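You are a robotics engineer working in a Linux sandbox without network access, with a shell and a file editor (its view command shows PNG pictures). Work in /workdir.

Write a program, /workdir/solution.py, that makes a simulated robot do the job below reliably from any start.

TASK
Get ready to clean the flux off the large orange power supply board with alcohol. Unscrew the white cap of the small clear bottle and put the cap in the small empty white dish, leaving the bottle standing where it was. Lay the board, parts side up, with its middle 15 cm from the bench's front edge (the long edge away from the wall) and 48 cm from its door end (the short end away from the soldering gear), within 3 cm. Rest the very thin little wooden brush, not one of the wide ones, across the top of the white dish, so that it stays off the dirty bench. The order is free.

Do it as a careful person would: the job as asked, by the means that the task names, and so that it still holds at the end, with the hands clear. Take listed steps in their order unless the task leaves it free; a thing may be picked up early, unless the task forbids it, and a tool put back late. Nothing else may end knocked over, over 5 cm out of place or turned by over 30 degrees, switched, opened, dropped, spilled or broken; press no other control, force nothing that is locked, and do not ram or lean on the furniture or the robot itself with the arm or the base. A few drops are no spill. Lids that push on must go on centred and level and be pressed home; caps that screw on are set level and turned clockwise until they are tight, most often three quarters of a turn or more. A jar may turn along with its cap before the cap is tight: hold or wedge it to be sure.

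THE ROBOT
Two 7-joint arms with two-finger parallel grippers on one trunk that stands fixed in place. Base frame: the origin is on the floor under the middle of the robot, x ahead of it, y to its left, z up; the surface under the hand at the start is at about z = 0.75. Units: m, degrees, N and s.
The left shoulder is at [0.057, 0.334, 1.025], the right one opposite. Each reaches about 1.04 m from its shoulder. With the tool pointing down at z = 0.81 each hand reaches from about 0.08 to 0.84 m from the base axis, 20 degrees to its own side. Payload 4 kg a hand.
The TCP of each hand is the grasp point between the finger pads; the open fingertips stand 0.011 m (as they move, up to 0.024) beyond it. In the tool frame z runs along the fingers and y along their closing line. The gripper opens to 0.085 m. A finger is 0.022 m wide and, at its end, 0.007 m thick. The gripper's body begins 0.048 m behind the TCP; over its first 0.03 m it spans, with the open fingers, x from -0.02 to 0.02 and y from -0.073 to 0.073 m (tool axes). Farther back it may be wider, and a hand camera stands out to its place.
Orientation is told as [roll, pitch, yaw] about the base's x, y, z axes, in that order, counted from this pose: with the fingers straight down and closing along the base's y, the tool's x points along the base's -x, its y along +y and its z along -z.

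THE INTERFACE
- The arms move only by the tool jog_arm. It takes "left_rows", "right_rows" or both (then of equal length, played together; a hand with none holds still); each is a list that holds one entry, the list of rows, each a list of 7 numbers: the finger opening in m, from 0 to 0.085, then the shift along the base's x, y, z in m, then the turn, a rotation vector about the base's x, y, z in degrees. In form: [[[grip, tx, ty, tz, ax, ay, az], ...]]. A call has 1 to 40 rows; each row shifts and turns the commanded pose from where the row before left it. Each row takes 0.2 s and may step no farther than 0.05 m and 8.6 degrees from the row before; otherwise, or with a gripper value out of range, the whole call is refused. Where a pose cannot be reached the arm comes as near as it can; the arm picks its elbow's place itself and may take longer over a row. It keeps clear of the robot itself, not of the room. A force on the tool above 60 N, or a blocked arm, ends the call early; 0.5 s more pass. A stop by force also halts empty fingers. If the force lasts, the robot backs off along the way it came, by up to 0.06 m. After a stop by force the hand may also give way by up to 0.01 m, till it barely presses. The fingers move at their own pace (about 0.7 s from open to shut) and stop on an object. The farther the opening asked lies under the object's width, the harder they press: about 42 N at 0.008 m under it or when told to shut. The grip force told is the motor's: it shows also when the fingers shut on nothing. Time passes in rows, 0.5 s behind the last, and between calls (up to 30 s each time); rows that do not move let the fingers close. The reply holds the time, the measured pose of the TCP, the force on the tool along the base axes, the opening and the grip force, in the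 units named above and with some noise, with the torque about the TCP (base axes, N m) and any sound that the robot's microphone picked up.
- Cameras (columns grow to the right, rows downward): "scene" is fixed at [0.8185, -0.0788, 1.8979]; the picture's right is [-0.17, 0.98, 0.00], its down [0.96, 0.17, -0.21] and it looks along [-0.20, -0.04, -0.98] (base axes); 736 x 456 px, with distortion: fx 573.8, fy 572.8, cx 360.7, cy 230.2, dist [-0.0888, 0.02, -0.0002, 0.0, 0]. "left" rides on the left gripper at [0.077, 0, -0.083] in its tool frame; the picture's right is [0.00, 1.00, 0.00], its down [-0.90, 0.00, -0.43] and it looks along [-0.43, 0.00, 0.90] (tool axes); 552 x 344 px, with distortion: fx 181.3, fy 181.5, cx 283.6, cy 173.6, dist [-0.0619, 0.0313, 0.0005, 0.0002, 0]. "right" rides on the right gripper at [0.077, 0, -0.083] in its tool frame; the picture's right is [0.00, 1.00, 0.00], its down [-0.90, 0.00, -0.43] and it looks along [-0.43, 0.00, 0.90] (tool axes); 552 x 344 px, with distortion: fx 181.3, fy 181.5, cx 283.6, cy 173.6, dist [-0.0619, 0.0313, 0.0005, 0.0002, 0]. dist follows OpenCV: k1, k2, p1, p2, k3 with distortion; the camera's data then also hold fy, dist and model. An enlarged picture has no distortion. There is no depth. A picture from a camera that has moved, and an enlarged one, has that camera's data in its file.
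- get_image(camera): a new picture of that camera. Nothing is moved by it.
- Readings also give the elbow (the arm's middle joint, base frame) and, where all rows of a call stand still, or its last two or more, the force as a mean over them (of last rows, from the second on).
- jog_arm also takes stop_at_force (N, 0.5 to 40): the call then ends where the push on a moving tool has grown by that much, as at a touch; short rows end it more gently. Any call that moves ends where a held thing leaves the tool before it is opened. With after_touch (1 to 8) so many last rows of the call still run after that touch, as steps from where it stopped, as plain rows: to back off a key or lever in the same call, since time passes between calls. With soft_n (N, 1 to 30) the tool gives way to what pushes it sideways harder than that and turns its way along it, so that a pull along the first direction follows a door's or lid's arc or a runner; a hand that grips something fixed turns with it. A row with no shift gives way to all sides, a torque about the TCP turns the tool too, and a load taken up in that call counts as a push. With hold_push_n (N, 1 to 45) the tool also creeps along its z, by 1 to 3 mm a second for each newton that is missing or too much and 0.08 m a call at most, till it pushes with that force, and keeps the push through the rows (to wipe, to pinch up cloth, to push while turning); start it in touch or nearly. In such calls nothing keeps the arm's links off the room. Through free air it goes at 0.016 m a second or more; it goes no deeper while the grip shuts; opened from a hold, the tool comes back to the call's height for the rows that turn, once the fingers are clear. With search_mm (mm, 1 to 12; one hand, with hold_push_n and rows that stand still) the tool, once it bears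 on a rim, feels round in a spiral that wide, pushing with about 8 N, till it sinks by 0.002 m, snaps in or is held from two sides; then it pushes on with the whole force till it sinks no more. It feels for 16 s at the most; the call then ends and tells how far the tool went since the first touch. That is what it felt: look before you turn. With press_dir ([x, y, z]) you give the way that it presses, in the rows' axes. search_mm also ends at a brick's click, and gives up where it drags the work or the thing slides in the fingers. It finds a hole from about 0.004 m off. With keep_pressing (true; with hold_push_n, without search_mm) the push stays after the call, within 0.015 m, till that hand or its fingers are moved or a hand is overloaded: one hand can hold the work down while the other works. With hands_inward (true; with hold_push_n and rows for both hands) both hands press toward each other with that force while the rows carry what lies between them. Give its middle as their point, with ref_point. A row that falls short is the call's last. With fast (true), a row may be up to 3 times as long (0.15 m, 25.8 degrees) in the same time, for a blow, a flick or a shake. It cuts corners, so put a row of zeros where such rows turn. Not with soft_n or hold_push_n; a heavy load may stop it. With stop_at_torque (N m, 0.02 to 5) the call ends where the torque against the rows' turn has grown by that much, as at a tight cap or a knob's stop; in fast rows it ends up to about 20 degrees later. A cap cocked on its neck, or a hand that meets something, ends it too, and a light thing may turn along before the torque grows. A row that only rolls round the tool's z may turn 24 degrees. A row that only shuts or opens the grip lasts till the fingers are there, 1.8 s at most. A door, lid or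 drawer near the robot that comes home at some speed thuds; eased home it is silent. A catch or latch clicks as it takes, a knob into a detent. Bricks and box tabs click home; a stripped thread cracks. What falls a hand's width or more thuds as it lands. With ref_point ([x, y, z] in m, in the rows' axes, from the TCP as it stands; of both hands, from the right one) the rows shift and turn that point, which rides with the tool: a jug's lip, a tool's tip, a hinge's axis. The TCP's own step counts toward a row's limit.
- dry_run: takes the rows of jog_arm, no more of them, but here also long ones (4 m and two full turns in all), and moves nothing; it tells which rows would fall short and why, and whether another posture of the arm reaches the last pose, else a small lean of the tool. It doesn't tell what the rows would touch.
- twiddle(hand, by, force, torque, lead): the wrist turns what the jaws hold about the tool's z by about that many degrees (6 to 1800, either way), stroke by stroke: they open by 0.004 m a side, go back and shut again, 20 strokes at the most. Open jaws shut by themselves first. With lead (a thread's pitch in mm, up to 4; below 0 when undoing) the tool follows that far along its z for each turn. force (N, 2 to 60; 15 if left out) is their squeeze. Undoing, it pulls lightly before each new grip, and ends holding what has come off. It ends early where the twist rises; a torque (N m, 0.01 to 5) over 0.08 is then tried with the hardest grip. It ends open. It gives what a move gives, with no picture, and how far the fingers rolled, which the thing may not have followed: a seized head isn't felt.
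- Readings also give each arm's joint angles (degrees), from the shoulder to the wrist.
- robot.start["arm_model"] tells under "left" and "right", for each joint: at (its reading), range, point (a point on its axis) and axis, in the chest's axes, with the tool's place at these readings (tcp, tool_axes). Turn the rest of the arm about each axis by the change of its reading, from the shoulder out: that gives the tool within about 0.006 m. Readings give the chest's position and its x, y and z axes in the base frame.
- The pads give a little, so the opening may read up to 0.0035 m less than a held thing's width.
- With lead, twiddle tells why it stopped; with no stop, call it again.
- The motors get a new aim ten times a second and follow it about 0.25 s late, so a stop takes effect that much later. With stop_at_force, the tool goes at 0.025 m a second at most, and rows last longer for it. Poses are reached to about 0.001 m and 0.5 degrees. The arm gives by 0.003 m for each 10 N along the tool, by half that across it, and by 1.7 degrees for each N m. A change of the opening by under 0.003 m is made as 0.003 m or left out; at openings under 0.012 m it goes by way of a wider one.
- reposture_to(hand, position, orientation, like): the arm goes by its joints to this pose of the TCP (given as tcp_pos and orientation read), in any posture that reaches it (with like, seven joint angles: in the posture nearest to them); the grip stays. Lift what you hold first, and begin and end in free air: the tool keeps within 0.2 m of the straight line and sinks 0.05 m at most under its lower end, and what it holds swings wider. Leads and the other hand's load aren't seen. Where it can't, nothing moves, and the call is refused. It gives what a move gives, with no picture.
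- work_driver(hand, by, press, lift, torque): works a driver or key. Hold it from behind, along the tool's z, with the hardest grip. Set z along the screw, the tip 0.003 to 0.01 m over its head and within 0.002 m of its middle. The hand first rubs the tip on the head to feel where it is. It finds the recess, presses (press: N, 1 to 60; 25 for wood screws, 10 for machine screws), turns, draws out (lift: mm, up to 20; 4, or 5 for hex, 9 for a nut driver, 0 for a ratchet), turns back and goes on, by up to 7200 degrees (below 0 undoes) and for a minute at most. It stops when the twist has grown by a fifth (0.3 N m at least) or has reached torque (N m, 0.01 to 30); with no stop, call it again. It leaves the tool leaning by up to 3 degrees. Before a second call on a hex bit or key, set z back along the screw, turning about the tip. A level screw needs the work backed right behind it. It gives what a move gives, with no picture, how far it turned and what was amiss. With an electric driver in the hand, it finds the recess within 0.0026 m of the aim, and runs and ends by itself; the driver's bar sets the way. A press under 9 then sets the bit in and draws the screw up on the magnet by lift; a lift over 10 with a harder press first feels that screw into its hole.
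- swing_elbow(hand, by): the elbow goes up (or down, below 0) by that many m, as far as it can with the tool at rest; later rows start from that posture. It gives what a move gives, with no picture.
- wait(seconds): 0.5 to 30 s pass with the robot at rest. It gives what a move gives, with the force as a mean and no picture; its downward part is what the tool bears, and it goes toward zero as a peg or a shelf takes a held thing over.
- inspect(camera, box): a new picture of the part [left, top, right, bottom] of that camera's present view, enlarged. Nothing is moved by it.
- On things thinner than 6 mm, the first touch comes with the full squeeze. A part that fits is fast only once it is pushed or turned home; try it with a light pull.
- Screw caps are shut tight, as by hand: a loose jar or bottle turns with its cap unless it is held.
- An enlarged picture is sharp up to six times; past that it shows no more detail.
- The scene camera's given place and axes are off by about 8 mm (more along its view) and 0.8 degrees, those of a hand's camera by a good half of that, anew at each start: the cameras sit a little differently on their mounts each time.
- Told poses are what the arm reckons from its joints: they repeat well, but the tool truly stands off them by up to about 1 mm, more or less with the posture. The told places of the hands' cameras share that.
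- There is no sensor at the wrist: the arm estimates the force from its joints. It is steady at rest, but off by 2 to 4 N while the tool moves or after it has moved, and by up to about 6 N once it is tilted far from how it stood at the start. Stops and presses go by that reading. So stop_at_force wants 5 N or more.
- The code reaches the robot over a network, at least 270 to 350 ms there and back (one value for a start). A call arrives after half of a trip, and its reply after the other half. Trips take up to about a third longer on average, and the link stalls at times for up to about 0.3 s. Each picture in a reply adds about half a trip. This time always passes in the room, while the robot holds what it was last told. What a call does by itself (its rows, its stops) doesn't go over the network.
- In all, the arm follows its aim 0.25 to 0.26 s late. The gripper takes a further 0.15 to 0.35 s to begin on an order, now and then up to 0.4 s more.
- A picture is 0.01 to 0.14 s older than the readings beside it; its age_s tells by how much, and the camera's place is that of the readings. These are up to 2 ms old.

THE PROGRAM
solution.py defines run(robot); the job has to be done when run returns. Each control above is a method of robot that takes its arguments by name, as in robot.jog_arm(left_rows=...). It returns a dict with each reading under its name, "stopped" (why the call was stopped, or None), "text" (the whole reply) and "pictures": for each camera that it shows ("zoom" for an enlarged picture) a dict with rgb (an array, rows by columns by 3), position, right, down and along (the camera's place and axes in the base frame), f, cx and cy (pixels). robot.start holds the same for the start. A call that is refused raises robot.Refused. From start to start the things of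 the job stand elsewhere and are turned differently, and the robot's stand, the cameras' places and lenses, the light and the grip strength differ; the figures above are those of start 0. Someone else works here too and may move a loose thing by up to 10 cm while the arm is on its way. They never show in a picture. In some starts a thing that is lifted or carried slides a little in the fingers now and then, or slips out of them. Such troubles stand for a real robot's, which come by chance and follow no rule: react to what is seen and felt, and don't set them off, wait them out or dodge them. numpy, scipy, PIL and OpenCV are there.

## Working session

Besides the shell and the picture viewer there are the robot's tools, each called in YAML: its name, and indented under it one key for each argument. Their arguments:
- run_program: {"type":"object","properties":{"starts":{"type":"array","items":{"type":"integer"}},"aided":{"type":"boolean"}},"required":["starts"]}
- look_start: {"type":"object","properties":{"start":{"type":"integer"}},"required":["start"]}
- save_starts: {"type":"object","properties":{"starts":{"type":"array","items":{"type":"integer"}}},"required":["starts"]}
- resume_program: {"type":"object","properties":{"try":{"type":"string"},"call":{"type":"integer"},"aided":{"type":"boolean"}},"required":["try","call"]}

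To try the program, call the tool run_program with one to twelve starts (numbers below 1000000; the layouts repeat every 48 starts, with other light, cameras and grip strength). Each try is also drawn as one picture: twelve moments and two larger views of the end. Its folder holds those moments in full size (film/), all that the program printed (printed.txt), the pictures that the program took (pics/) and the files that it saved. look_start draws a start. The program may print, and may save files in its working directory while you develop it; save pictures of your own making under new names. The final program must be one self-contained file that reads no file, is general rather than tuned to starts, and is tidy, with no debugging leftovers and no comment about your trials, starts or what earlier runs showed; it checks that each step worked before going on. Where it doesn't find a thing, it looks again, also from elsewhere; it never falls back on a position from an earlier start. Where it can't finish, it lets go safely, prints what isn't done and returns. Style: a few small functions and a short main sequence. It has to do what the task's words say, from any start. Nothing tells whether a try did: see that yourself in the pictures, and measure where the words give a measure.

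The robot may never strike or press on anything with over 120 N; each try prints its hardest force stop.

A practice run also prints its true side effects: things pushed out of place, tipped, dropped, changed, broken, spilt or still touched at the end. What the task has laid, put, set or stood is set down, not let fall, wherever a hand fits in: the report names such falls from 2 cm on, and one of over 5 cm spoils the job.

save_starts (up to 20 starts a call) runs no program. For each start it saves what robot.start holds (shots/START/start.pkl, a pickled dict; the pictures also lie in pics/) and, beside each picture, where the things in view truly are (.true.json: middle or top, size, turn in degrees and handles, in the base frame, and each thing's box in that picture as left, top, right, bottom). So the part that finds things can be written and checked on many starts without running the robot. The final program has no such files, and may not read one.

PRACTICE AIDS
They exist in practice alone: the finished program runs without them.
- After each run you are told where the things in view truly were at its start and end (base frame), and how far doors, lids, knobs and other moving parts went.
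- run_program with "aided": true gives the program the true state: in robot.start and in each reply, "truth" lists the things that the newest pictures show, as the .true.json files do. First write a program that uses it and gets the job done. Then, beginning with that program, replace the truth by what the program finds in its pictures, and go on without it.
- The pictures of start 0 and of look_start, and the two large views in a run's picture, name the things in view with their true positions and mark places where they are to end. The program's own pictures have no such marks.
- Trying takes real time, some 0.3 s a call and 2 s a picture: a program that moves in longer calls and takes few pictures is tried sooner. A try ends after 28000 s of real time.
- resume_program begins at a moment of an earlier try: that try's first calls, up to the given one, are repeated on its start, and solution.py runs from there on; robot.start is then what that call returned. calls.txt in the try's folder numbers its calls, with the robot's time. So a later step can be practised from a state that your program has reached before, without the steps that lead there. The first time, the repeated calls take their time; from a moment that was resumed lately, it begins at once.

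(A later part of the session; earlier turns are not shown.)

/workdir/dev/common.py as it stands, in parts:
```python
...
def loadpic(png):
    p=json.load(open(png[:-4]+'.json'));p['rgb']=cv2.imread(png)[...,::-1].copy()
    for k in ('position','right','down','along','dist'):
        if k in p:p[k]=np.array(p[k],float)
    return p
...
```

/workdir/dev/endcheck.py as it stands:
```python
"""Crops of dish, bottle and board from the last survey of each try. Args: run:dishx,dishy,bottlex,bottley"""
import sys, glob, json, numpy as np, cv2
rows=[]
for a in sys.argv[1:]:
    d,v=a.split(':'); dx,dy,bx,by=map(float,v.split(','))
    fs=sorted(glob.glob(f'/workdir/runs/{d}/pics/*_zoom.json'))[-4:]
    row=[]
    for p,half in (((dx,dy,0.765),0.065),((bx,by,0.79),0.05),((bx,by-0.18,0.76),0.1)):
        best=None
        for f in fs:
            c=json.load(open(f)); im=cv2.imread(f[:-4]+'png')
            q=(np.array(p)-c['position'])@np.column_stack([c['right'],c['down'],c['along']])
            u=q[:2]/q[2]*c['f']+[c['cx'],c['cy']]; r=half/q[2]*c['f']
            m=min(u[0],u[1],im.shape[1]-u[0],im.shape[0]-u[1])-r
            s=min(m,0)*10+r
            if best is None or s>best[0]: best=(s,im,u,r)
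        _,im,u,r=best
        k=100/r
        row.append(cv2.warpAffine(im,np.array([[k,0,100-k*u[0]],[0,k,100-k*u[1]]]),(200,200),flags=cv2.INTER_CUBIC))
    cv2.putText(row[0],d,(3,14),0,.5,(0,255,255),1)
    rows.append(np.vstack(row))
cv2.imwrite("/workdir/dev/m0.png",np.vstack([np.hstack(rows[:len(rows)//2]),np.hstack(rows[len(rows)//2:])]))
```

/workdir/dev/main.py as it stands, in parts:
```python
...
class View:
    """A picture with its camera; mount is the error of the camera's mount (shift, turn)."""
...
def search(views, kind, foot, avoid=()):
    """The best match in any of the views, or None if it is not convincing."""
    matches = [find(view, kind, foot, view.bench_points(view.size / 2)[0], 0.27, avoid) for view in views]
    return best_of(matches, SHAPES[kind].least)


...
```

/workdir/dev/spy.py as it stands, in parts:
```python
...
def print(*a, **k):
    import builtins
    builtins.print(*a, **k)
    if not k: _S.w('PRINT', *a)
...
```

View /workdir/dev/m0.png

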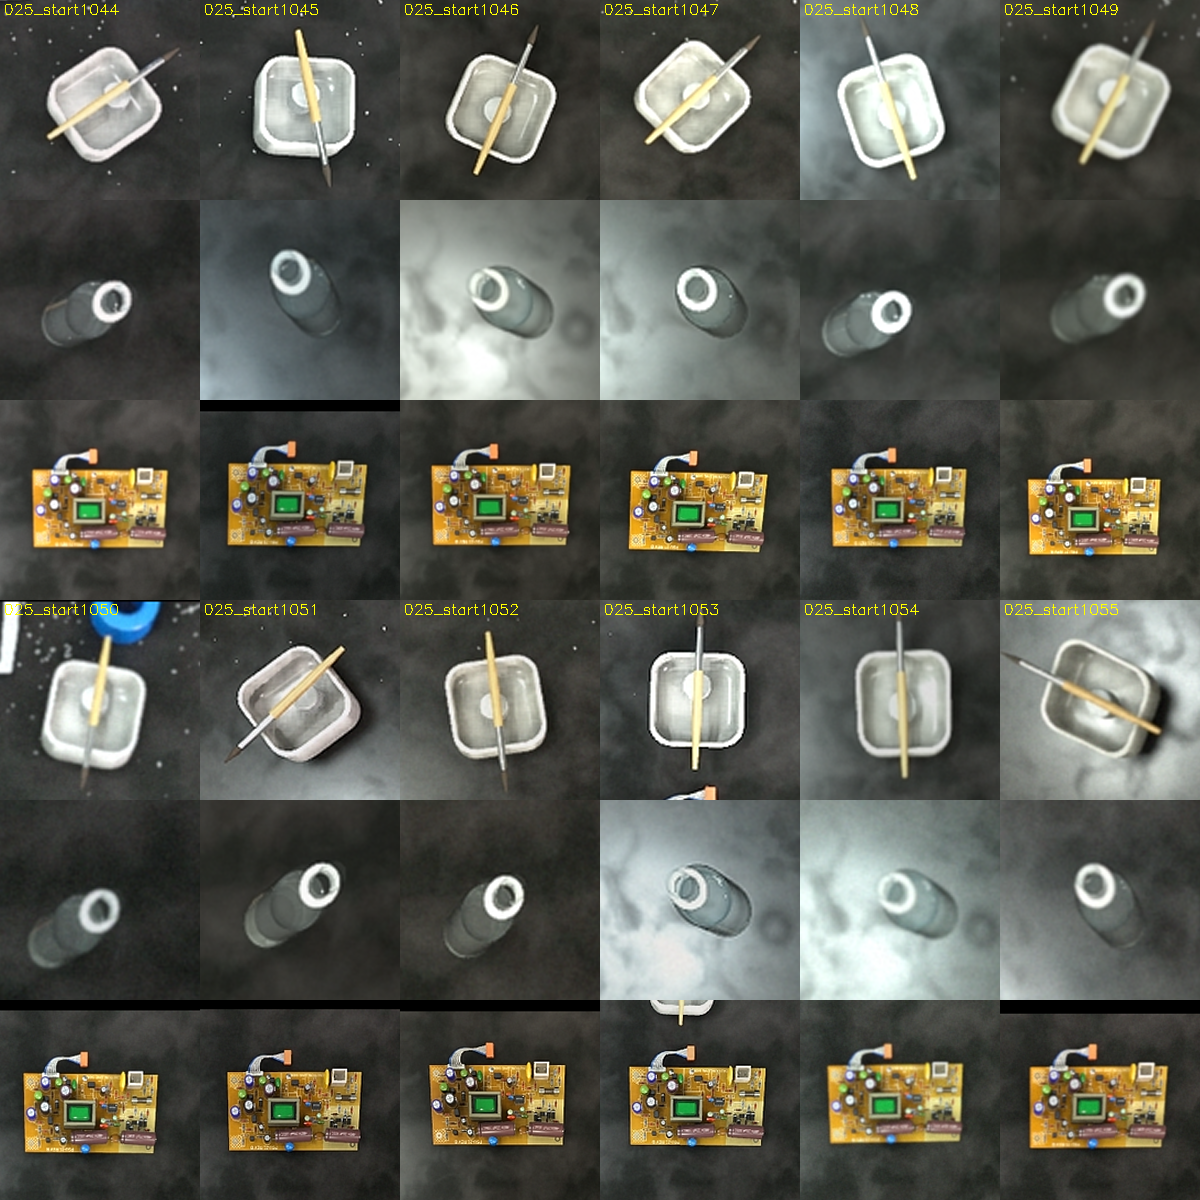

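run_program:
  starts: [48005,96011,144015,192016,240017,288020,336023,384025,432029,480030,528004,576006]

```text
start 48005: the program ran to its end; ended at 352 s after 132 calls; force stops 0; side effects: none; picture: runs/026_start48005/film.png
truly, at the start (base frame, m): small clear bottle middle [0.7, 0.05, 0.78], turned -90.0 degrees; cleaning dish middle [0.777, 0.203, 0.76], turned 1.0 degrees; power supply board middle [0.916, -0.105, 0.762], turned 90.0 degrees; workbench front top [0.67, -0.17, 0.75], turned -90.0 degrees; fine flux brush middle [0.611, 0.123, 0.753], turned 149.0 degrees; lid middle [0.7, 0.05, 0.808], turned -90.0 degrees
truly, at the end (base frame, m): small clear bottle middle [0.7, 0.05, 0.78], turned -90.0 degrees; cleaning dish middle [0.777, 0.203, 0.76], turned 1.0 degrees; power supply board middle [0.703, -0.127, 0.761], turned 90.0 degrees; workbench front top [0.67, -0.17, 0.75], turned -90.0 degrees; fine flux brush middle [0.772, 0.203, 0.773], turned -178.0 degrees; soldering iron middle [0.917, -0.655, 0.789], turned 0.0 degrees; solder reel middle [0.886, -0.728, 0.761], turned 0.0 degrees; iron stand middle [0.929, -0.655, 0.779], turned -90.0 degrees
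truly, parts that move: narrow ribbon cable turns from -12 (shut) to 80 (open) degrees: 2 at the start, 2 to 2 on the way, 2 at the end; wide ribbon cable turns from -12 (shut) to 80 (open) degrees: -0 at the start, -0 to -0 on the way, -0 at the end; volume shaft turns from 0 (shut) to 270 (open) degrees: 0 at the start, 0 to 0 on the way, 0 at the end; tweezers leg turns from 0 (shut) to 4 (open) degrees: -0 at the start, -0 to -0 on the way, -0 at the end; disc tray slides from 0 (shut) to 90 (open) mm: 0 at the start, 0 to 0 on the way, 0 at the end
All done.

start 96011: the program ran to its end; ended at 364 s after 132 calls; force stops 0; side effects: none; picture: runs/026_start96011/film.png
truly, at the start (base frame, m): small clear bottle middle [0.65, 0.05, 0.78], turned -90.0 degrees; cleaning dish middle [0.638, 0.174, 0.76], turned -177.0 degrees; power supply board middle [0.864, -0.039, 0.762], turned 90.0 degrees; workbench front top [0.62, -0.17, 0.75], turned -90.0 degrees; fine flux brush middle [0.745, 0.073, 0.753], turned -45.0 degrees; lid middle [0.65, 0.05, 0.808], turned -90.0 degrees
truly, at the end (base frame, m): small clear bottle middle [0.65, 0.05, 0.78], turned -90.0 degrees; cleaning dish middle [0.638, 0.173, 0.76], turned -176.0 degrees; power supply board middle [0.65, -0.127, 0.761], turned 91.0 degrees; workbench front top [0.62, -0.17, 0.75], turned -90.0 degrees; fine flux brush middle [0.645, 0.172, 0.773], turned 4.0 degrees; soldering iron middle [0.867, -0.655, 0.789], turned 0.0 degrees; solder reel middle [0.836, -0.728, 0.761], turned 0.0 degrees; iron stand middle [0.879, -0.655, 0.779], turned -90.0 degrees; iron cord middle [0.84, -0.822, 0.755]; brass wool tip cleaner middle [0.94, -0.728, 0.763], turned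 -90.0 degrees
truly, parts that move: narrow ribbon cable turns from -12 (shut) to 80 (open) degrees: 2 at the start, 2 to 2 on the way, 2 at the end; wide ribbon cable turns from -12 (shut) to 80 (open) degrees: -0 at the start, -0 to -0 on the way, -0 at the end; volume shaft turns from 0 (shut) to 270 (open) degrees: 0 at the start, 0 to 0 on the way, 0 at the end; disc tray slides from 0 (shut) to 90 (open) mm: 0 at the start, 0 to 0 on the way, 0 at the end; tweezers leg turns from 0 (shut) to 4 (open) degrees: -0 at the start, -0 to -0 on the way, -0 at the end
All done.

start 144015: the program ran to its end; ended at 347 s after 132 calls; force stops 0; side effects: none; picture: runs/026_start144015/film.png
truly, at the start (base frame, m): small clear bottle middle [0.6, 0.0, 0.78], turned -90.0 degrees; cleaning dish middle [0.647, 0.213, 0.76], turned 23.0 degrees; power supply board middle [0.809, -0.146, 0.761], turned 90.0 degrees; workbench front top [0.57, -0.22, 0.75], turned -90.0 degrees; fine flux brush middle [0.513, 0.182, 0.753], turned 149.0 degrees; lid middle [0.6, 0.0, 0.808], turned -90.0 degrees; blown fuse middle [0.813, -0.198, 0.756], turned 90.0 degrees
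truly, at the end (base frame, m): small clear bottle middle [0.599, 0.0, 0.78], turned -90.0 degrees; cleaning dish middle [0.647, 0.213, 0.76], turned 23.0 degrees; power supply board middle [0.601, -0.177, 0.761], turned 90.0 degrees; workbench front top [0.57, -0.22, 0.75], turned -90.0 degrees; fine flux brush middle [0.642, 0.211, 0.773], turned -157.0 degrees; soldering iron middle [0.817, -0.705, 0.789], turned 0.0 degrees; iron stand middle [0.829, -0.705, 0.779], turned -90.0 degrees; solder reel middle [0.786, -0.778, 0.761], turned 0.0 degrees; player top cover middle [0.887, -0.47, 0.765], turned -95.0 degrees; large cross screwdriver middle [0.824, -0.424, 0.795], turned -178.0 degrees; white vape middle [0.934, -0.502, 0.791], turned -76.0 degrees; brass wool tip cleaner middle [0.89, -0.778, 0.763], turned -90.0 degrees; iron cord middle [0.79, -0.872, 0.755]; player front panel middle [0.872, -0.378, 0.789], turned -5.0 degrees
truly, parts that move: narrow ribbon cable turns from -12 (shut) to 80 (open) degrees: 2 at the start, 2 to 2 on the way, 2 at the end; wide ribbon cable turns from -12 (shut) to 80 (open) degrees: -0 at the start, -0 to -0 on the way, -0 at the end; volume shaft turns from 0 (shut) to 270 (open) degrees: 0 at the start, 0 to 0 on the way, 0 at the end; tweezers leg turns from 0 (shut) to 4 (open) degrees: -0 at the start, -0 to -0 on the way, -0 at the end
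All done.

start 192016: the program ran to its end; ended at 363 s after 132 calls; force stops 0; side effects: none; picture: runs/026_start192016/film.png
truly, at the start (base frame, m): small clear bottle middle [0.65, 0.0, 0.78], turned -90.0 degrees; cleaning dish middle [0.704, 0.146, 0.76], turned 176.0 degrees; power supply board middle [0.876, -0.097, 0.762], turned 90.0 degrees; workbench front top [0.62, -0.22, 0.75], turned -90.0 degrees; fine flux brush middle [0.575, 0.122, 0.753], turned 78.0 degrees; lid middle [0.65, 0.0, 0.808], turned -90.0 degrees
truly, at the end (base frame, m): small clear bottle middle [0.65, 0.0, 0.78], turned -90.0 degrees; cleaning dish middle [0.704, 0.146, 0.76], turned 176.0 degrees; power supply board middle [0.652, -0.177, 0.761], turned 91.0 degrees; workbench front top [0.62, -0.22, 0.75], turned -90.0 degrees; fine flux brush middle [0.699, 0.146, 0.773], turned 174.0 degrees; soldering iron middle [0.867, -0.705, 0.789], turned 0.0 degrees; solder reel middle [0.836, -0.778, 0.761], turned 0.0 degrees; iron stand middle [0.879, -0.705, 0.779], turned -90.0 degrees; player top cover middle [0.937, -0.47, 0.765], turned -95.0 degrees; large cross screwdriver middle [0.874, -0.424, 0.795], turned -178.0 degrees
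truly, parts that move: narrow ribbon cable turns from -12 (shut) to 80 (open) degrees: 2 at the start, 2 to 2 on the way, 2 at the end; wide ribbon cable turns from -12 (shut) to 80 (open) degrees: -0 at the start, -0 to -0 on the way, -0 at the end; volume shaft turns from 0 (shut) to 270 (open) degrees: 0 at the start, 0 to 0 on the way, 0 at the end; tweezers leg turns from 0 (shut) to 4 (open) degrees: -0 at the start, -0 to -0 on the way, -0 at the end
All done.

start 240017: the program ran to its end; ended at 355 s after 132 calls; force stops 0; side effects: none; picture: runs/026_start240017/film.png
truly, at the start (base frame, m): small clear bottle middle [0.65, 0.0, 0.78], turned -90.0 degrees; cleaning dish middle [0.882, 0.014, 0.76], turned -42.0 degrees; power supply board middle [0.858, -0.134, 0.761], turned 90.0 degrees; workbench front top [0.62, -0.22, 0.75], turned -90.0 degrees; fine flux brush middle [0.582, 0.164, 0.753], turned 156.0 degrees; lid middle [0.65, 0.0, 0.808], turned -90.0 degrees
truly, at the end (base frame, m): small clear bottle middle [0.651, -0.001, 0.78], turned -90.0 degrees; cleaning dish middle [0.882, 0.014, 0.76], turned -42.0 degrees; power supply board middle [0.649, -0.177, 0.761], turned 90.0 degrees; workbench front top [0.62, -0.22, 0.75], turned -90.0 degrees; fine flux brush middle [0.878, 0.018, 0.773], turned 143.0 degrees; soldering iron middle [0.867, -0.705, 0.789], turned 0.0 degrees; solder reel middle [0.836, -0.778, 0.761], turned 0.0 degrees; iron stand middle [0.879, -0.705, 0.779], turned -90.0 degrees; player top cover middle [0.937, -0.47, 0.765], turned -95.0 degrees; large cross screwdriver middle [0.874, -0.424, 0.795], turned -178.0 degrees
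truly, parts that move: narrow ribbon cable turns from -12 (shut) to 80 (open) degrees: 2 at the start, 2 to 2 on the way, 2 at the end; wide ribbon cable turns from -12 (shut) to 80 (open) degrees: -0 at the start, -0 to -0 on the way, -0 at the end; volume shaft turns from 0 (shut) to 270 (open) degrees: 0 at the start, 0 to 0 on the way, 0 at the end; tweezers leg turns from 0 (shut) to 4 (open) degrees: -0 at the start, -0 to -0 on the way, -0 at the end
All done.

start 288020: the program ran to its end; ended at 350 s after 133 calls; force stops 0; side effects: none; picture: runs/026_start288020/film.png
truly, at the start (base frame, m): small clear bottle middle [0.7, 0.05, 0.78], turned -90.0 degrees; cleaning dish middle [0.634, 0.04, 0.76], turned -78.0 degrees; power supply board middle [0.89, -0.006, 0.761], turned 90.0 degrees; workbench front top [0.67, -0.17, 0.75], turned -90.0 degrees; fine flux brush middle [0.607, 0.129, 0.753], turned 113.0 degrees; lid middle [0.7, 0.05, 0.808], turned -90.0 degrees
truly, at the end (base frame, m): small clear bottle middle [0.7, 0.05, 0.78], turned -88.0 degrees; cleaning dish middle [0.634, 0.039, 0.76], turned -78.0 degrees; power supply board middle [0.702, -0.129, 0.761], turned 90.0 degrees; workbench front top [0.67, -0.17, 0.75], turned -90.0 degrees; fine flux brush middle [0.633, 0.044, 0.773], turned 103.0 degrees; soldering iron middle [0.917, -0.655, 0.789], turned 0.0 degrees; solder reel middle [0.886, -0.728, 0.761], turned 0.0 degrees; iron stand middle [0.929, -0.655, 0.779], turned -90.0 degrees
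truly, parts that move: narrow ribbon cable turns from -12 (shut) to 80 (open) degrees: 2 at the start, 2 to 2 on the way, 2 at the end; wide ribbon cable turns from -12 (shut) to 80 (open) degrees: -0 at the start, -0 to -0 on the way, -0 at the end; volume shaft turns from 0 (shut) to 270 (open) degrees: 0 at the start, 0 to 0 on the way, 0 at the end; tweezers leg turns from 0 (shut) to 4 (open) degrees: -0 at the start, -0 to -0 on the way, -0 at the end
All done.

start 336023: the program ran to its end; ended at 363 s after 132 calls; force stops 0; side effects: none; picture: runs/026_start336023/film.png
truly, at the start (base frame, m): small clear bottle middle [0.7, 0.1, 0.78], turned -90.0 degrees; cleaning dish middle [0.944, 0.164, 0.76], turned 128.0 degrees; power supply board middle [0.96, 0.025, 0.762], turned 90.0 degrees; workbench front top [0.67, -0.12, 0.75], turned -90.0 degrees; fine flux brush middle [0.648, 0.192, 0.753], turned 164.0 degrees; lid middle [0.7, 0.1, 0.808], turned -90.0 degrees
truly, at the end (base frame, m): small clear bottle middle [0.699, 0.1, 0.78], turned -90.0 degrees; cleaning dish middle [0.943, 0.163, 0.76], turned 128.0 degrees; power supply board middle [0.703, -0.076, 0.761], turned 90.0 degrees; workbench front top [0.67, -0.12, 0.75], turned -90.0 degrees; fine flux brush middle [0.938, 0.167, 0.773], turned 139.0 degrees; soldering iron middle [0.917, -0.605, 0.789], turned 0.0 degrees; solder reel middle [0.886, -0.678, 0.761], turned 0.0 degrees; iron stand middle [0.929, -0.605, 0.779], turned -90.0 degrees; iron cord middle [0.89, -0.772, 0.755]; desoldering pump middle [0.67, -0.941, 0.759], turned -90.0 degrees
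truly, parts that move: narrow ribbon cable turns from -12 (shut) to 80 (open) degrees: 2 at the start, 2 to 2 on the way, 2 at the end; tweezers leg turns from 0 (shut) to 4 (open) degrees: -0 at the start, -0 to -0 on the way, -0 at the end; meter dial turns from 0 (shut) to 180 (open) degrees: 90 at the start, 90 to 90 on the way, 90 at the end; wide ribbon cable turns from -12 (shut) to 80 (open) degrees: -0 at the start, -0 to -0 on the way, -0 at the end; front ribbon cable turns from -12 (shut) to 80 (open) degrees: -0 at the start, -0 to -0 on the way, -0 at the end; volume shaft turns from 0 (shut) to 270 (open) degrees: 0 at the start, 0 to 0 on the way, 0 at the end
All done.

start 384025: the program ran to its end; ended at 408 s after 151 calls; force stops 0; side effects: none; picture: runs/026_start384025/film.png
truly, at the start (base frame, m): small clear bottle middle [0.65, 0.1, 0.78], turned -90.0 degrees; cleaning dish middle [0.668, 0.366, 0.76], turned 76.0 degrees; power supply board middle [0.909, 0.047, 0.761], turned 90.0 degrees; workbench front top [0.62, -0.12, 0.75], turned -90.0 degrees; fine flux brush middle [0.604, 0.071, 0.753], turned -106.0 degrees; lid middle [0.65, 0.1, 0.808], turned -90.0 degrees
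truly, at the end (base frame, m): small clear bottle middle [0.649, 0.101, 0.78], turned -90.0 degrees; cleaning dish middle [0.668, 0.365, 0.76], turned 76.0 degrees; power supply board middle [0.652, -0.078, 0.761], turned 90.0 degrees; workbench front top [0.62, -0.12, 0.75], turned -90.0 degrees; fine flux brush middle [0.673, 0.364, 0.773], turned -14.0 degrees; soldering iron middle [0.867, -0.605, 0.789], turned 0.0 degrees; solder reel middle [0.836, -0.678, 0.761], turned 0.0 degrees; iron stand middle [0.879, -0.605, 0.779], turned -90.0 degrees; lid middle [0.667, 0.365, 0.759], turned 86.0 degrees; iron cord middle [0.84, -0.772, 0.755]; brass wool tip cleaner middle [0.94, -0.678, 0.763], turned -90.0 degrees; desoldering pump middle [0.62, -0.941, 0.759], turned -90.0 degrees
truly, parts that move: narrow ribbon cable turns from -12 (shut) to 80 (open) degrees: 2 at the start, 2 to 2 on the way, 2 at the end; tweezers leg turns from 0 (shut) to 4 (open) degrees: -0 at the start, -0 to -0 on the way, -0 at the end; wide ribbon cable turns from -12 (shut) to 80 (open) degrees: -0 at the start, -0 to -0 on the way, -0 at the end; meter dial turns from 0 (shut) to 180 (open) degrees: 90 at the start, 90 to 90 on the way, 90 at the end
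While resting the brush across the dish: the brush is not where the survey showed it
All done.

start 432029: the program ran to its end; ended at 358 s after 133 calls; force stops 0; side effects: none; picture: runs/026_start432029/film.png
truly, at the start (base frame, m): small clear bottle middle [0.6, 0.05, 0.78], turned -90.0 degrees; cleaning dish middle [0.488, 0.157, 0.76], turned -34.0 degrees; power supply board middle [0.788, -0.114, 0.761], turned 90.0 degrees; workbench front top [0.57, -0.17, 0.75], turned -90.0 degrees; fine flux brush middle [0.637, 0.194, 0.753], turned 27.0 degrees; lid middle [0.6, 0.05, 0.808], turned -90.0 degrees
truly, at the end (base frame, m): small clear bottle middle [0.6, 0.05, 0.78], turned -90.0 degrees; cleaning dish middle [0.488, 0.157, 0.76], turned -35.0 degrees; power supply board middle [0.602, -0.126, 0.761], turned 90.0 degrees; workbench front top [0.57, -0.17, 0.75], turned -90.0 degrees; fine flux brush middle [0.494, 0.154, 0.773], turned -35.0 degrees; soldering iron middle [0.818, -0.655, 0.789], turned 0.0 degrees; solder reel middle [0.786, -0.728, 0.761], turned 0.0 degrees; iron stand middle [0.829, -0.655, 0.779], turned -90.0 degrees; iron cord middle [0.79, -0.822, 0.755]; brass wool tip cleaner middle [0.89, -0.728, 0.763], turned -90.0 degrees; player top cover middle [0.887, -0.42, 0.765], turned -95.0 degrees; white vape middle [0.935, -0.452, 0.791], turned -76.0 degrees; large cross screwdriver middle [0.824, -0.374, 0.795], turned -178.0 degrees
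truly, parts that move: narrow ribbon cable turns from -12 (shut) to 80 (open) degrees: 2 at the start, 2 to 2 on the way, 2 at the end; wide ribbon cable turns from -12 (shut) to 80 (open) degrees: -0 at the start, -0 to -0 on the way, -0 at the end; volume shaft turns from 0 (shut) to 270 (open) degrees: 0 at the start, 0 to 0 on the way, 0 at the end; disc tray slides from 0 (shut) to 90 (open) mm: 0 at the start, 0 to 0 on the way, 0 at the end; tweezers leg turns from 0 (shut) to 4 (open) degrees: -0 at the start, -0 to -0 on the way, -0 at the end; meter dial turns from 0 (shut) to 180 (open) degrees: 90 at the start, 90 to 90 on the way, 90 at the end
All done.

start 480030: the program ran to its end; ended at 359 s after 133 calls; force stops 0; side effects: none; picture: runs/026_start480030/film.png
truly, at the start (base frame, m): small clear bottle middle [0.6, 0.0, 0.78], turned -90.0 degrees; cleaning dish middle [0.614, 0.1, 0.76], turned -151.0 degrees; power supply board middle [0.814, -0.078, 0.761], turned 90.0 degrees; workbench front top [0.57, -0.22, 0.75], turned -90.0 degrees; fine flux brush middle [0.554, -0.01, 0.753], turned 92.0 degrees; lid middle [0.6, 0.0, 0.808], turned -90.0 degrees; blown fuse middle [0.818, -0.13, 0.756], turned 90.0 degrees
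truly, at the end (base frame, m): small clear bottle middle [0.6, 0.0, 0.78], turned -90.0 degrees; cleaning dish middle [0.614, 0.1, 0.76], turned -151.0 degrees; power supply board middle [0.602, -0.178, 0.761], turned 91.0 degrees; workbench front top [0.57, -0.22, 0.75], turned -90.0 degrees; fine flux brush middle [0.621, 0.102, 0.773], turned 24.0 degrees; soldering iron middle [0.817, -0.705, 0.789], turned 0.0 degrees; iron stand middle [0.829, -0.705, 0.779], turned -90.0 degrees; solder reel middle [0.786, -0.778, 0.761], turned 0.0 degrees; player top cover middle [0.887, -0.47, 0.765], turned -95.0 degrees; large cross screwdriver middle [0.824, -0.424, 0.795], turned -178.0 degrees; white vape middle [0.934, -0.502, 0.791], turned -76.0 degrees; brass wool tip cleaner middle [0.89, -0.778, 0.763], turned -90.0 degrees; iron cord middle [0.79, -0.872, 0.755]; player front panel middle [0.872, -0.378, 0.789], turned -5.0 degrees
truly, parts that move: narrow ribbon cable turns from -12 (shut) to 80 (open) degrees: 2 at the start, 2 to 2 on the way, 2 at the end; wide ribbon cable turns from -12 (shut) to 80 (open) degrees: -0 at the start, -0 to -0 on the way, -0 at the end; volume shaft turns from 0 (shut) to 270 (open) degrees: 0 at the start, 0 to 0 on the way, 0 at the end; tweezers leg turns from 0 (shut) to 4 (open) degrees: -0 at the start, -0 to -0 on the way, -0 at the end; meter dial turns from 0 (shut) to 180 (open) degrees: 90 at the start, 90 to 90 on the way, 90 at the end
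All done.

start 528004: the program ran to its end; ended at 356 s after 130 calls; force stops 0; side effects: none; picture: runs/026_start528004/film.png
truly, at the start (base frame, m): small clear bottle middle [0.7, 0.0, 0.78], turned -90.0 degrees; cleaning dish middle [0.945, -0.036, 0.76], turned -139.0 degrees; power supply board middle [0.894, -0.171, 0.761], turned 90.0 degrees; workbench front top [0.67, -0.22, 0.75], turned -90.0 degrees; fine flux brush middle [0.794, 0.189, 0.753], turned 95.0 degrees; lid middle [0.7, 0.0, 0.808], turned -90.0 degrees
truly, at the end (base frame, m): small clear bottle middle [0.699, 0.001, 0.78], turned -90.0 degrees; cleaning dish middle [0.941, -0.038, 0.76], turned -139.0 degrees; power supply board middle [0.704, -0.179, 0.761], turned 90.0 degrees; workbench front top [0.67, -0.22, 0.75], turned -90.0 degrees; fine flux brush middle [0.934, -0.033, 0.773], turned 136.0 degrees; soldering iron middle [0.917, -0.705, 0.789], turned 0.0 degrees; solder reel middle [0.886, -0.778, 0.761], turned 0.0 degrees; iron stand middle [0.929, -0.705, 0.779], turned -90.0 degrees
truly, parts that move: narrow ribbon cable turns from -12 (shut) to 80 (open) degrees: 2 at the start, 2 to 2 on the way, 2 at the end; volume shaft turns from 0 (shut) to 270 (open) degrees: 0 at the start, 0 to 0 on the way, 0 at the end; wide ribbon cable turns from -12 (shut) to 80 (open) degrees: -0 at the start, -0 to -0 on the way, -0 at the end; tweezers leg turns from 0 (shut) to 4 (open) degrees: -0 at the start, -0 to -0 on the way, -0 at the end
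All done.

start 576006: the program ran to its end; ended at 359 s after 132 calls; force stops 0; side effects: none; picture: runs/026_start576006/film.png
truly, at the start (base frame, m): small clear bottle middle [0.6, 0.1, 0.78], turned -90.0 degrees; cleaning dish middle [0.956, 0.087, 0.76], turned -53.0 degrees; power supply board middle [0.784, -0.082, 0.761], turned 90.0 degrees; workbench front top [0.57, -0.12, 0.75], turned -90.0 degrees; fine flux brush middle [0.571, 0.188, 0.753], turned 90.0 degrees; lid middle [0.6, 0.1, 0.808], turned -90.0 degrees; player front panel middle [0.872, -0.278, 0.789], turned -5.0 degrees; large cross screwdriver middle [0.824, -0.324, 0.795], turned -178.0 degrees
truly, at the end (base frame, m): small clear bottle middle [0.6, 0.1, 0.78], turned -91.0 degrees; cleaning dish middle [0.954, 0.085, 0.76], turned -52.0 degrees; power supply board middle [0.602, -0.077, 0.761], turned 91.0 degrees; workbench front top [0.57, -0.12, 0.75], turned -90.0 degrees; fine flux brush middle [0.948, 0.09, 0.773], turned 135.0 degrees; soldering iron middle [0.817, -0.605, 0.789], turned 0.0 degrees; solder reel middle [0.786, -0.678, 0.761], turned 0.0 degrees; iron stand middle [0.829, -0.605, 0.779], turned -90.0 degrees; iron cord middle [0.79, -0.772, 0.755]; brass wool tip cleaner middle [0.89, -0.678, 0.763], turned -90.0 degrees; desoldering pump middle [0.57, -0.941, 0.759], turned -90.0 degrees
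truly, parts that move: narrow ribbon cable turns from -12 (shut) to 80 (open) degrees: 2 at the start, 2 to 2 on the way, 2 at the end; tweezers leg turns from 0 (shut) to 4 (open) degrees: -0 at the start, -0 to -0 on the way, -0 at the end; wide ribbon cable turns from -12 (shut) to 80 (open) degrees: -0 at the start, -0 to -0 on the way, -0 at the end; volume shaft turns from 0 (shut) to 270 (open) degrees: 0 at the start, 0 to 0 on the way, 0 at the end; meter dial turns from 0 (shut) to 180 (open) degrees: 90 at the start, 90 to 90 on the way, 90 at the end; front ribbon cable turns from -12 (shut) to 80 (open) degrees: -0 at the start, -0 to -0 on the way, -0 at the end; disc tray slides from 0 (shut) to 90 (open) mm: 0 at the start, 0 to 0 on the way, 0 at the end
All done.
```

```bash
cd /workdir && python dev/endcheck.py 021_start1020:0.843,0.098,0.7,0 021_start1021:0.753,0.242,0.65,0 021_start1022:0.72,0.194,0.65,0.05 021_start1023:0.647,0.213,0.6,0 021_start1024:0.704,0.146,0.65,0 021_start1025:0.881,0.013,0.65,0 021_start1026:0.907,0.12,0.65,0 021_start1027:0.711,0.233,0.6,0.05 021_start1028:0.634,0.04,0.7,0.05 021_start1029:0.566,0.053,0.65,0.05 021_start1030:0.53,0.183,0.65,0.1 021_start1031:0.944,0.164,0.7,0.1 && mv dev/m0.png dev/m1.png && python dev/endcheck.py 026_start48005:0.777,0.203,0.7,0.05 026_start96011:0.638,0.173,0.65,0.05 026_start144015:0.647,0.213,0.6,0 026_start192016:0.704,0.146,0.65,0 026_start240017:0.882,0.014,0.65,0 026_start288020:0.634,0.039,0.7,0.05 026_start336023:0.943,0.163,0.7,0.1 026_start384025:0.668,0.365,0.65,0.1 026_start432029:0.488,0.157,0.6,0.05 026_start480030:0.614,0.1,0.6,0 026_start528004:0.941,-0.038,0.7,0 026_start576006:0.954,0.085,0.6,0.1; cd dev; python - <<'EOF'
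import glob
from common import *
import main as M
for d in ('025_start1050','026_start384025'):
    for f in sorted(glob.glob(f'/workdir/runs/{d}/pics/*_zoom.png')):
        p=loadpic(f)
        if np.allclose(p['position'],[0.573,0.241,1.167],atol=.02) and p['f']<500:
            t=M.search([M.View(p)],'brush',.75)
            print(d,f[-12:],t and (t.xy.round(3),int(t.yaw)))
EOF
md5sum ../solution.py; cmp ../solution.py ../runs/026_start576006/solution.py && echo same-as-tested; grep -n '#' ../solution.py | cut -c1-150
```

```text
025_start1050 019_zoom.png (array([0.589, 0.056]), 92)
025_start1050 087_zoom.png (array([0.589, 0.056]), 92)
025_start1050 111_zoom.png (array([ 0.583, -0.028]), 91)
025_start1050 143_zoom.png None
025_start1050 175_zoom.png None
026_start384025 019_zoom.png (array([0.61 , 0.074]), 253)
026_start384025 086_zoom.png (array([0.609, 0.074]), 253)
026_start384025 111_zoom.png (array([0.56 , 0.033]), 257)
026_start384025 143_zoom.png (array([0.679, 0.375]), 347)
026_start384025 174_zoom.png (array([0.674, 0.376]), 347)
32261a4011b51096fbeaa190d3d45871  ../solution.py
same-as-tested
19:RIM = BENCH + 0.02                  # top of the dish
20:NECK = BENCH + 0.053                # lower edge of the cap on its bottle
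21:LOW = BENCH + 0.037                 # things are carried at this height
23:BOARD_MIDDLE = (-0.0113, -0.0036)   # from the transformer, by which the board is found and held
24:BOARD_PLACE = (0.15, -0.48)         # from the corner of the front edge and the door end
25:TIP = 0.024                         # from the TCP to the fingertips
26:WRIST = 0.334                       # from the wrist's centre to the fingertips
27:ARM = 0.725                         # the farthest that the wrist is sent from the shoulder
28:CAP_TILT = 52                       # a cap that is set down at a steeper tilt topples
42:# ---------------------------------------------------------------- geometry
118:# ---------------------------------------------------------------- seeing
230:                # Glare and shade can reverse an edge, so a reversed one still counts for something.
268:# ---------------------------------------------------------------- the hands
279:        self.load = np.empty((0, 3))    # points on what is carried, in tool axes from the fingertips
280:        self.shortfall = 0              # how far, along the heading, a touch kept the fingertips from their aim
406:# ---------------------------------------------------------------- planning
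454:# ---------------------------------------------------------------- the job
479:                    # A wide view is exposed for the dark bench, which can wash out the white cap in the white dish.
616:        holder.move(hold + [*(grip[:2] - cap.xy), 0, 0, 0], 0.004)     # slides a far bottle into reach
654:        # Tools may lie on the board's far edge: it is drawn out from under them before it is lifted.
```

View /workdir/dev/m0.png

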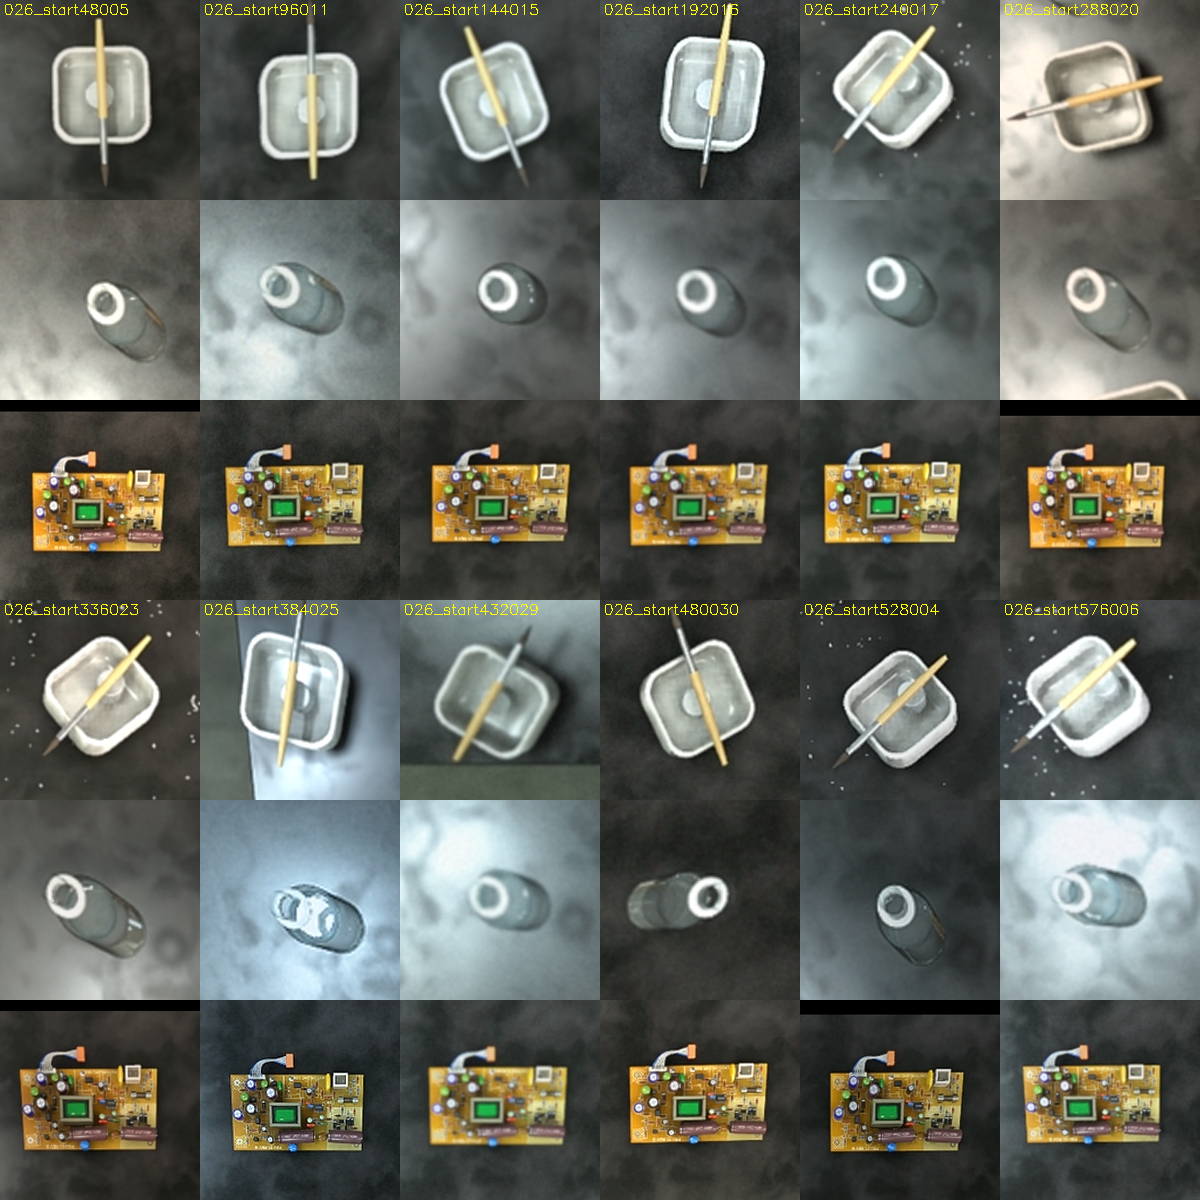

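View /workdir/dev/m1.png

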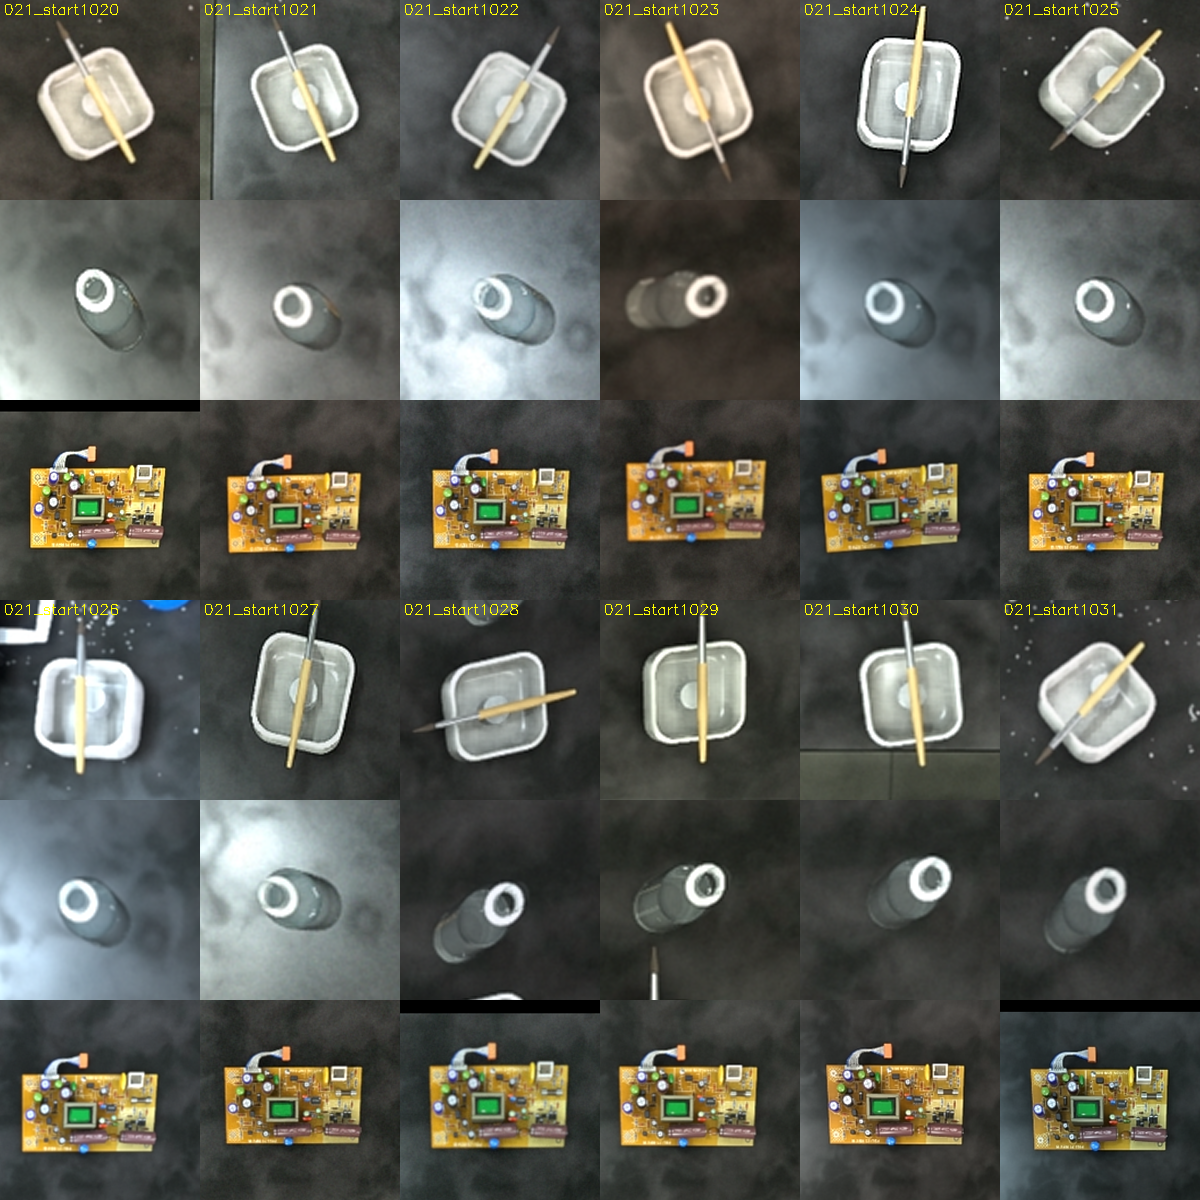

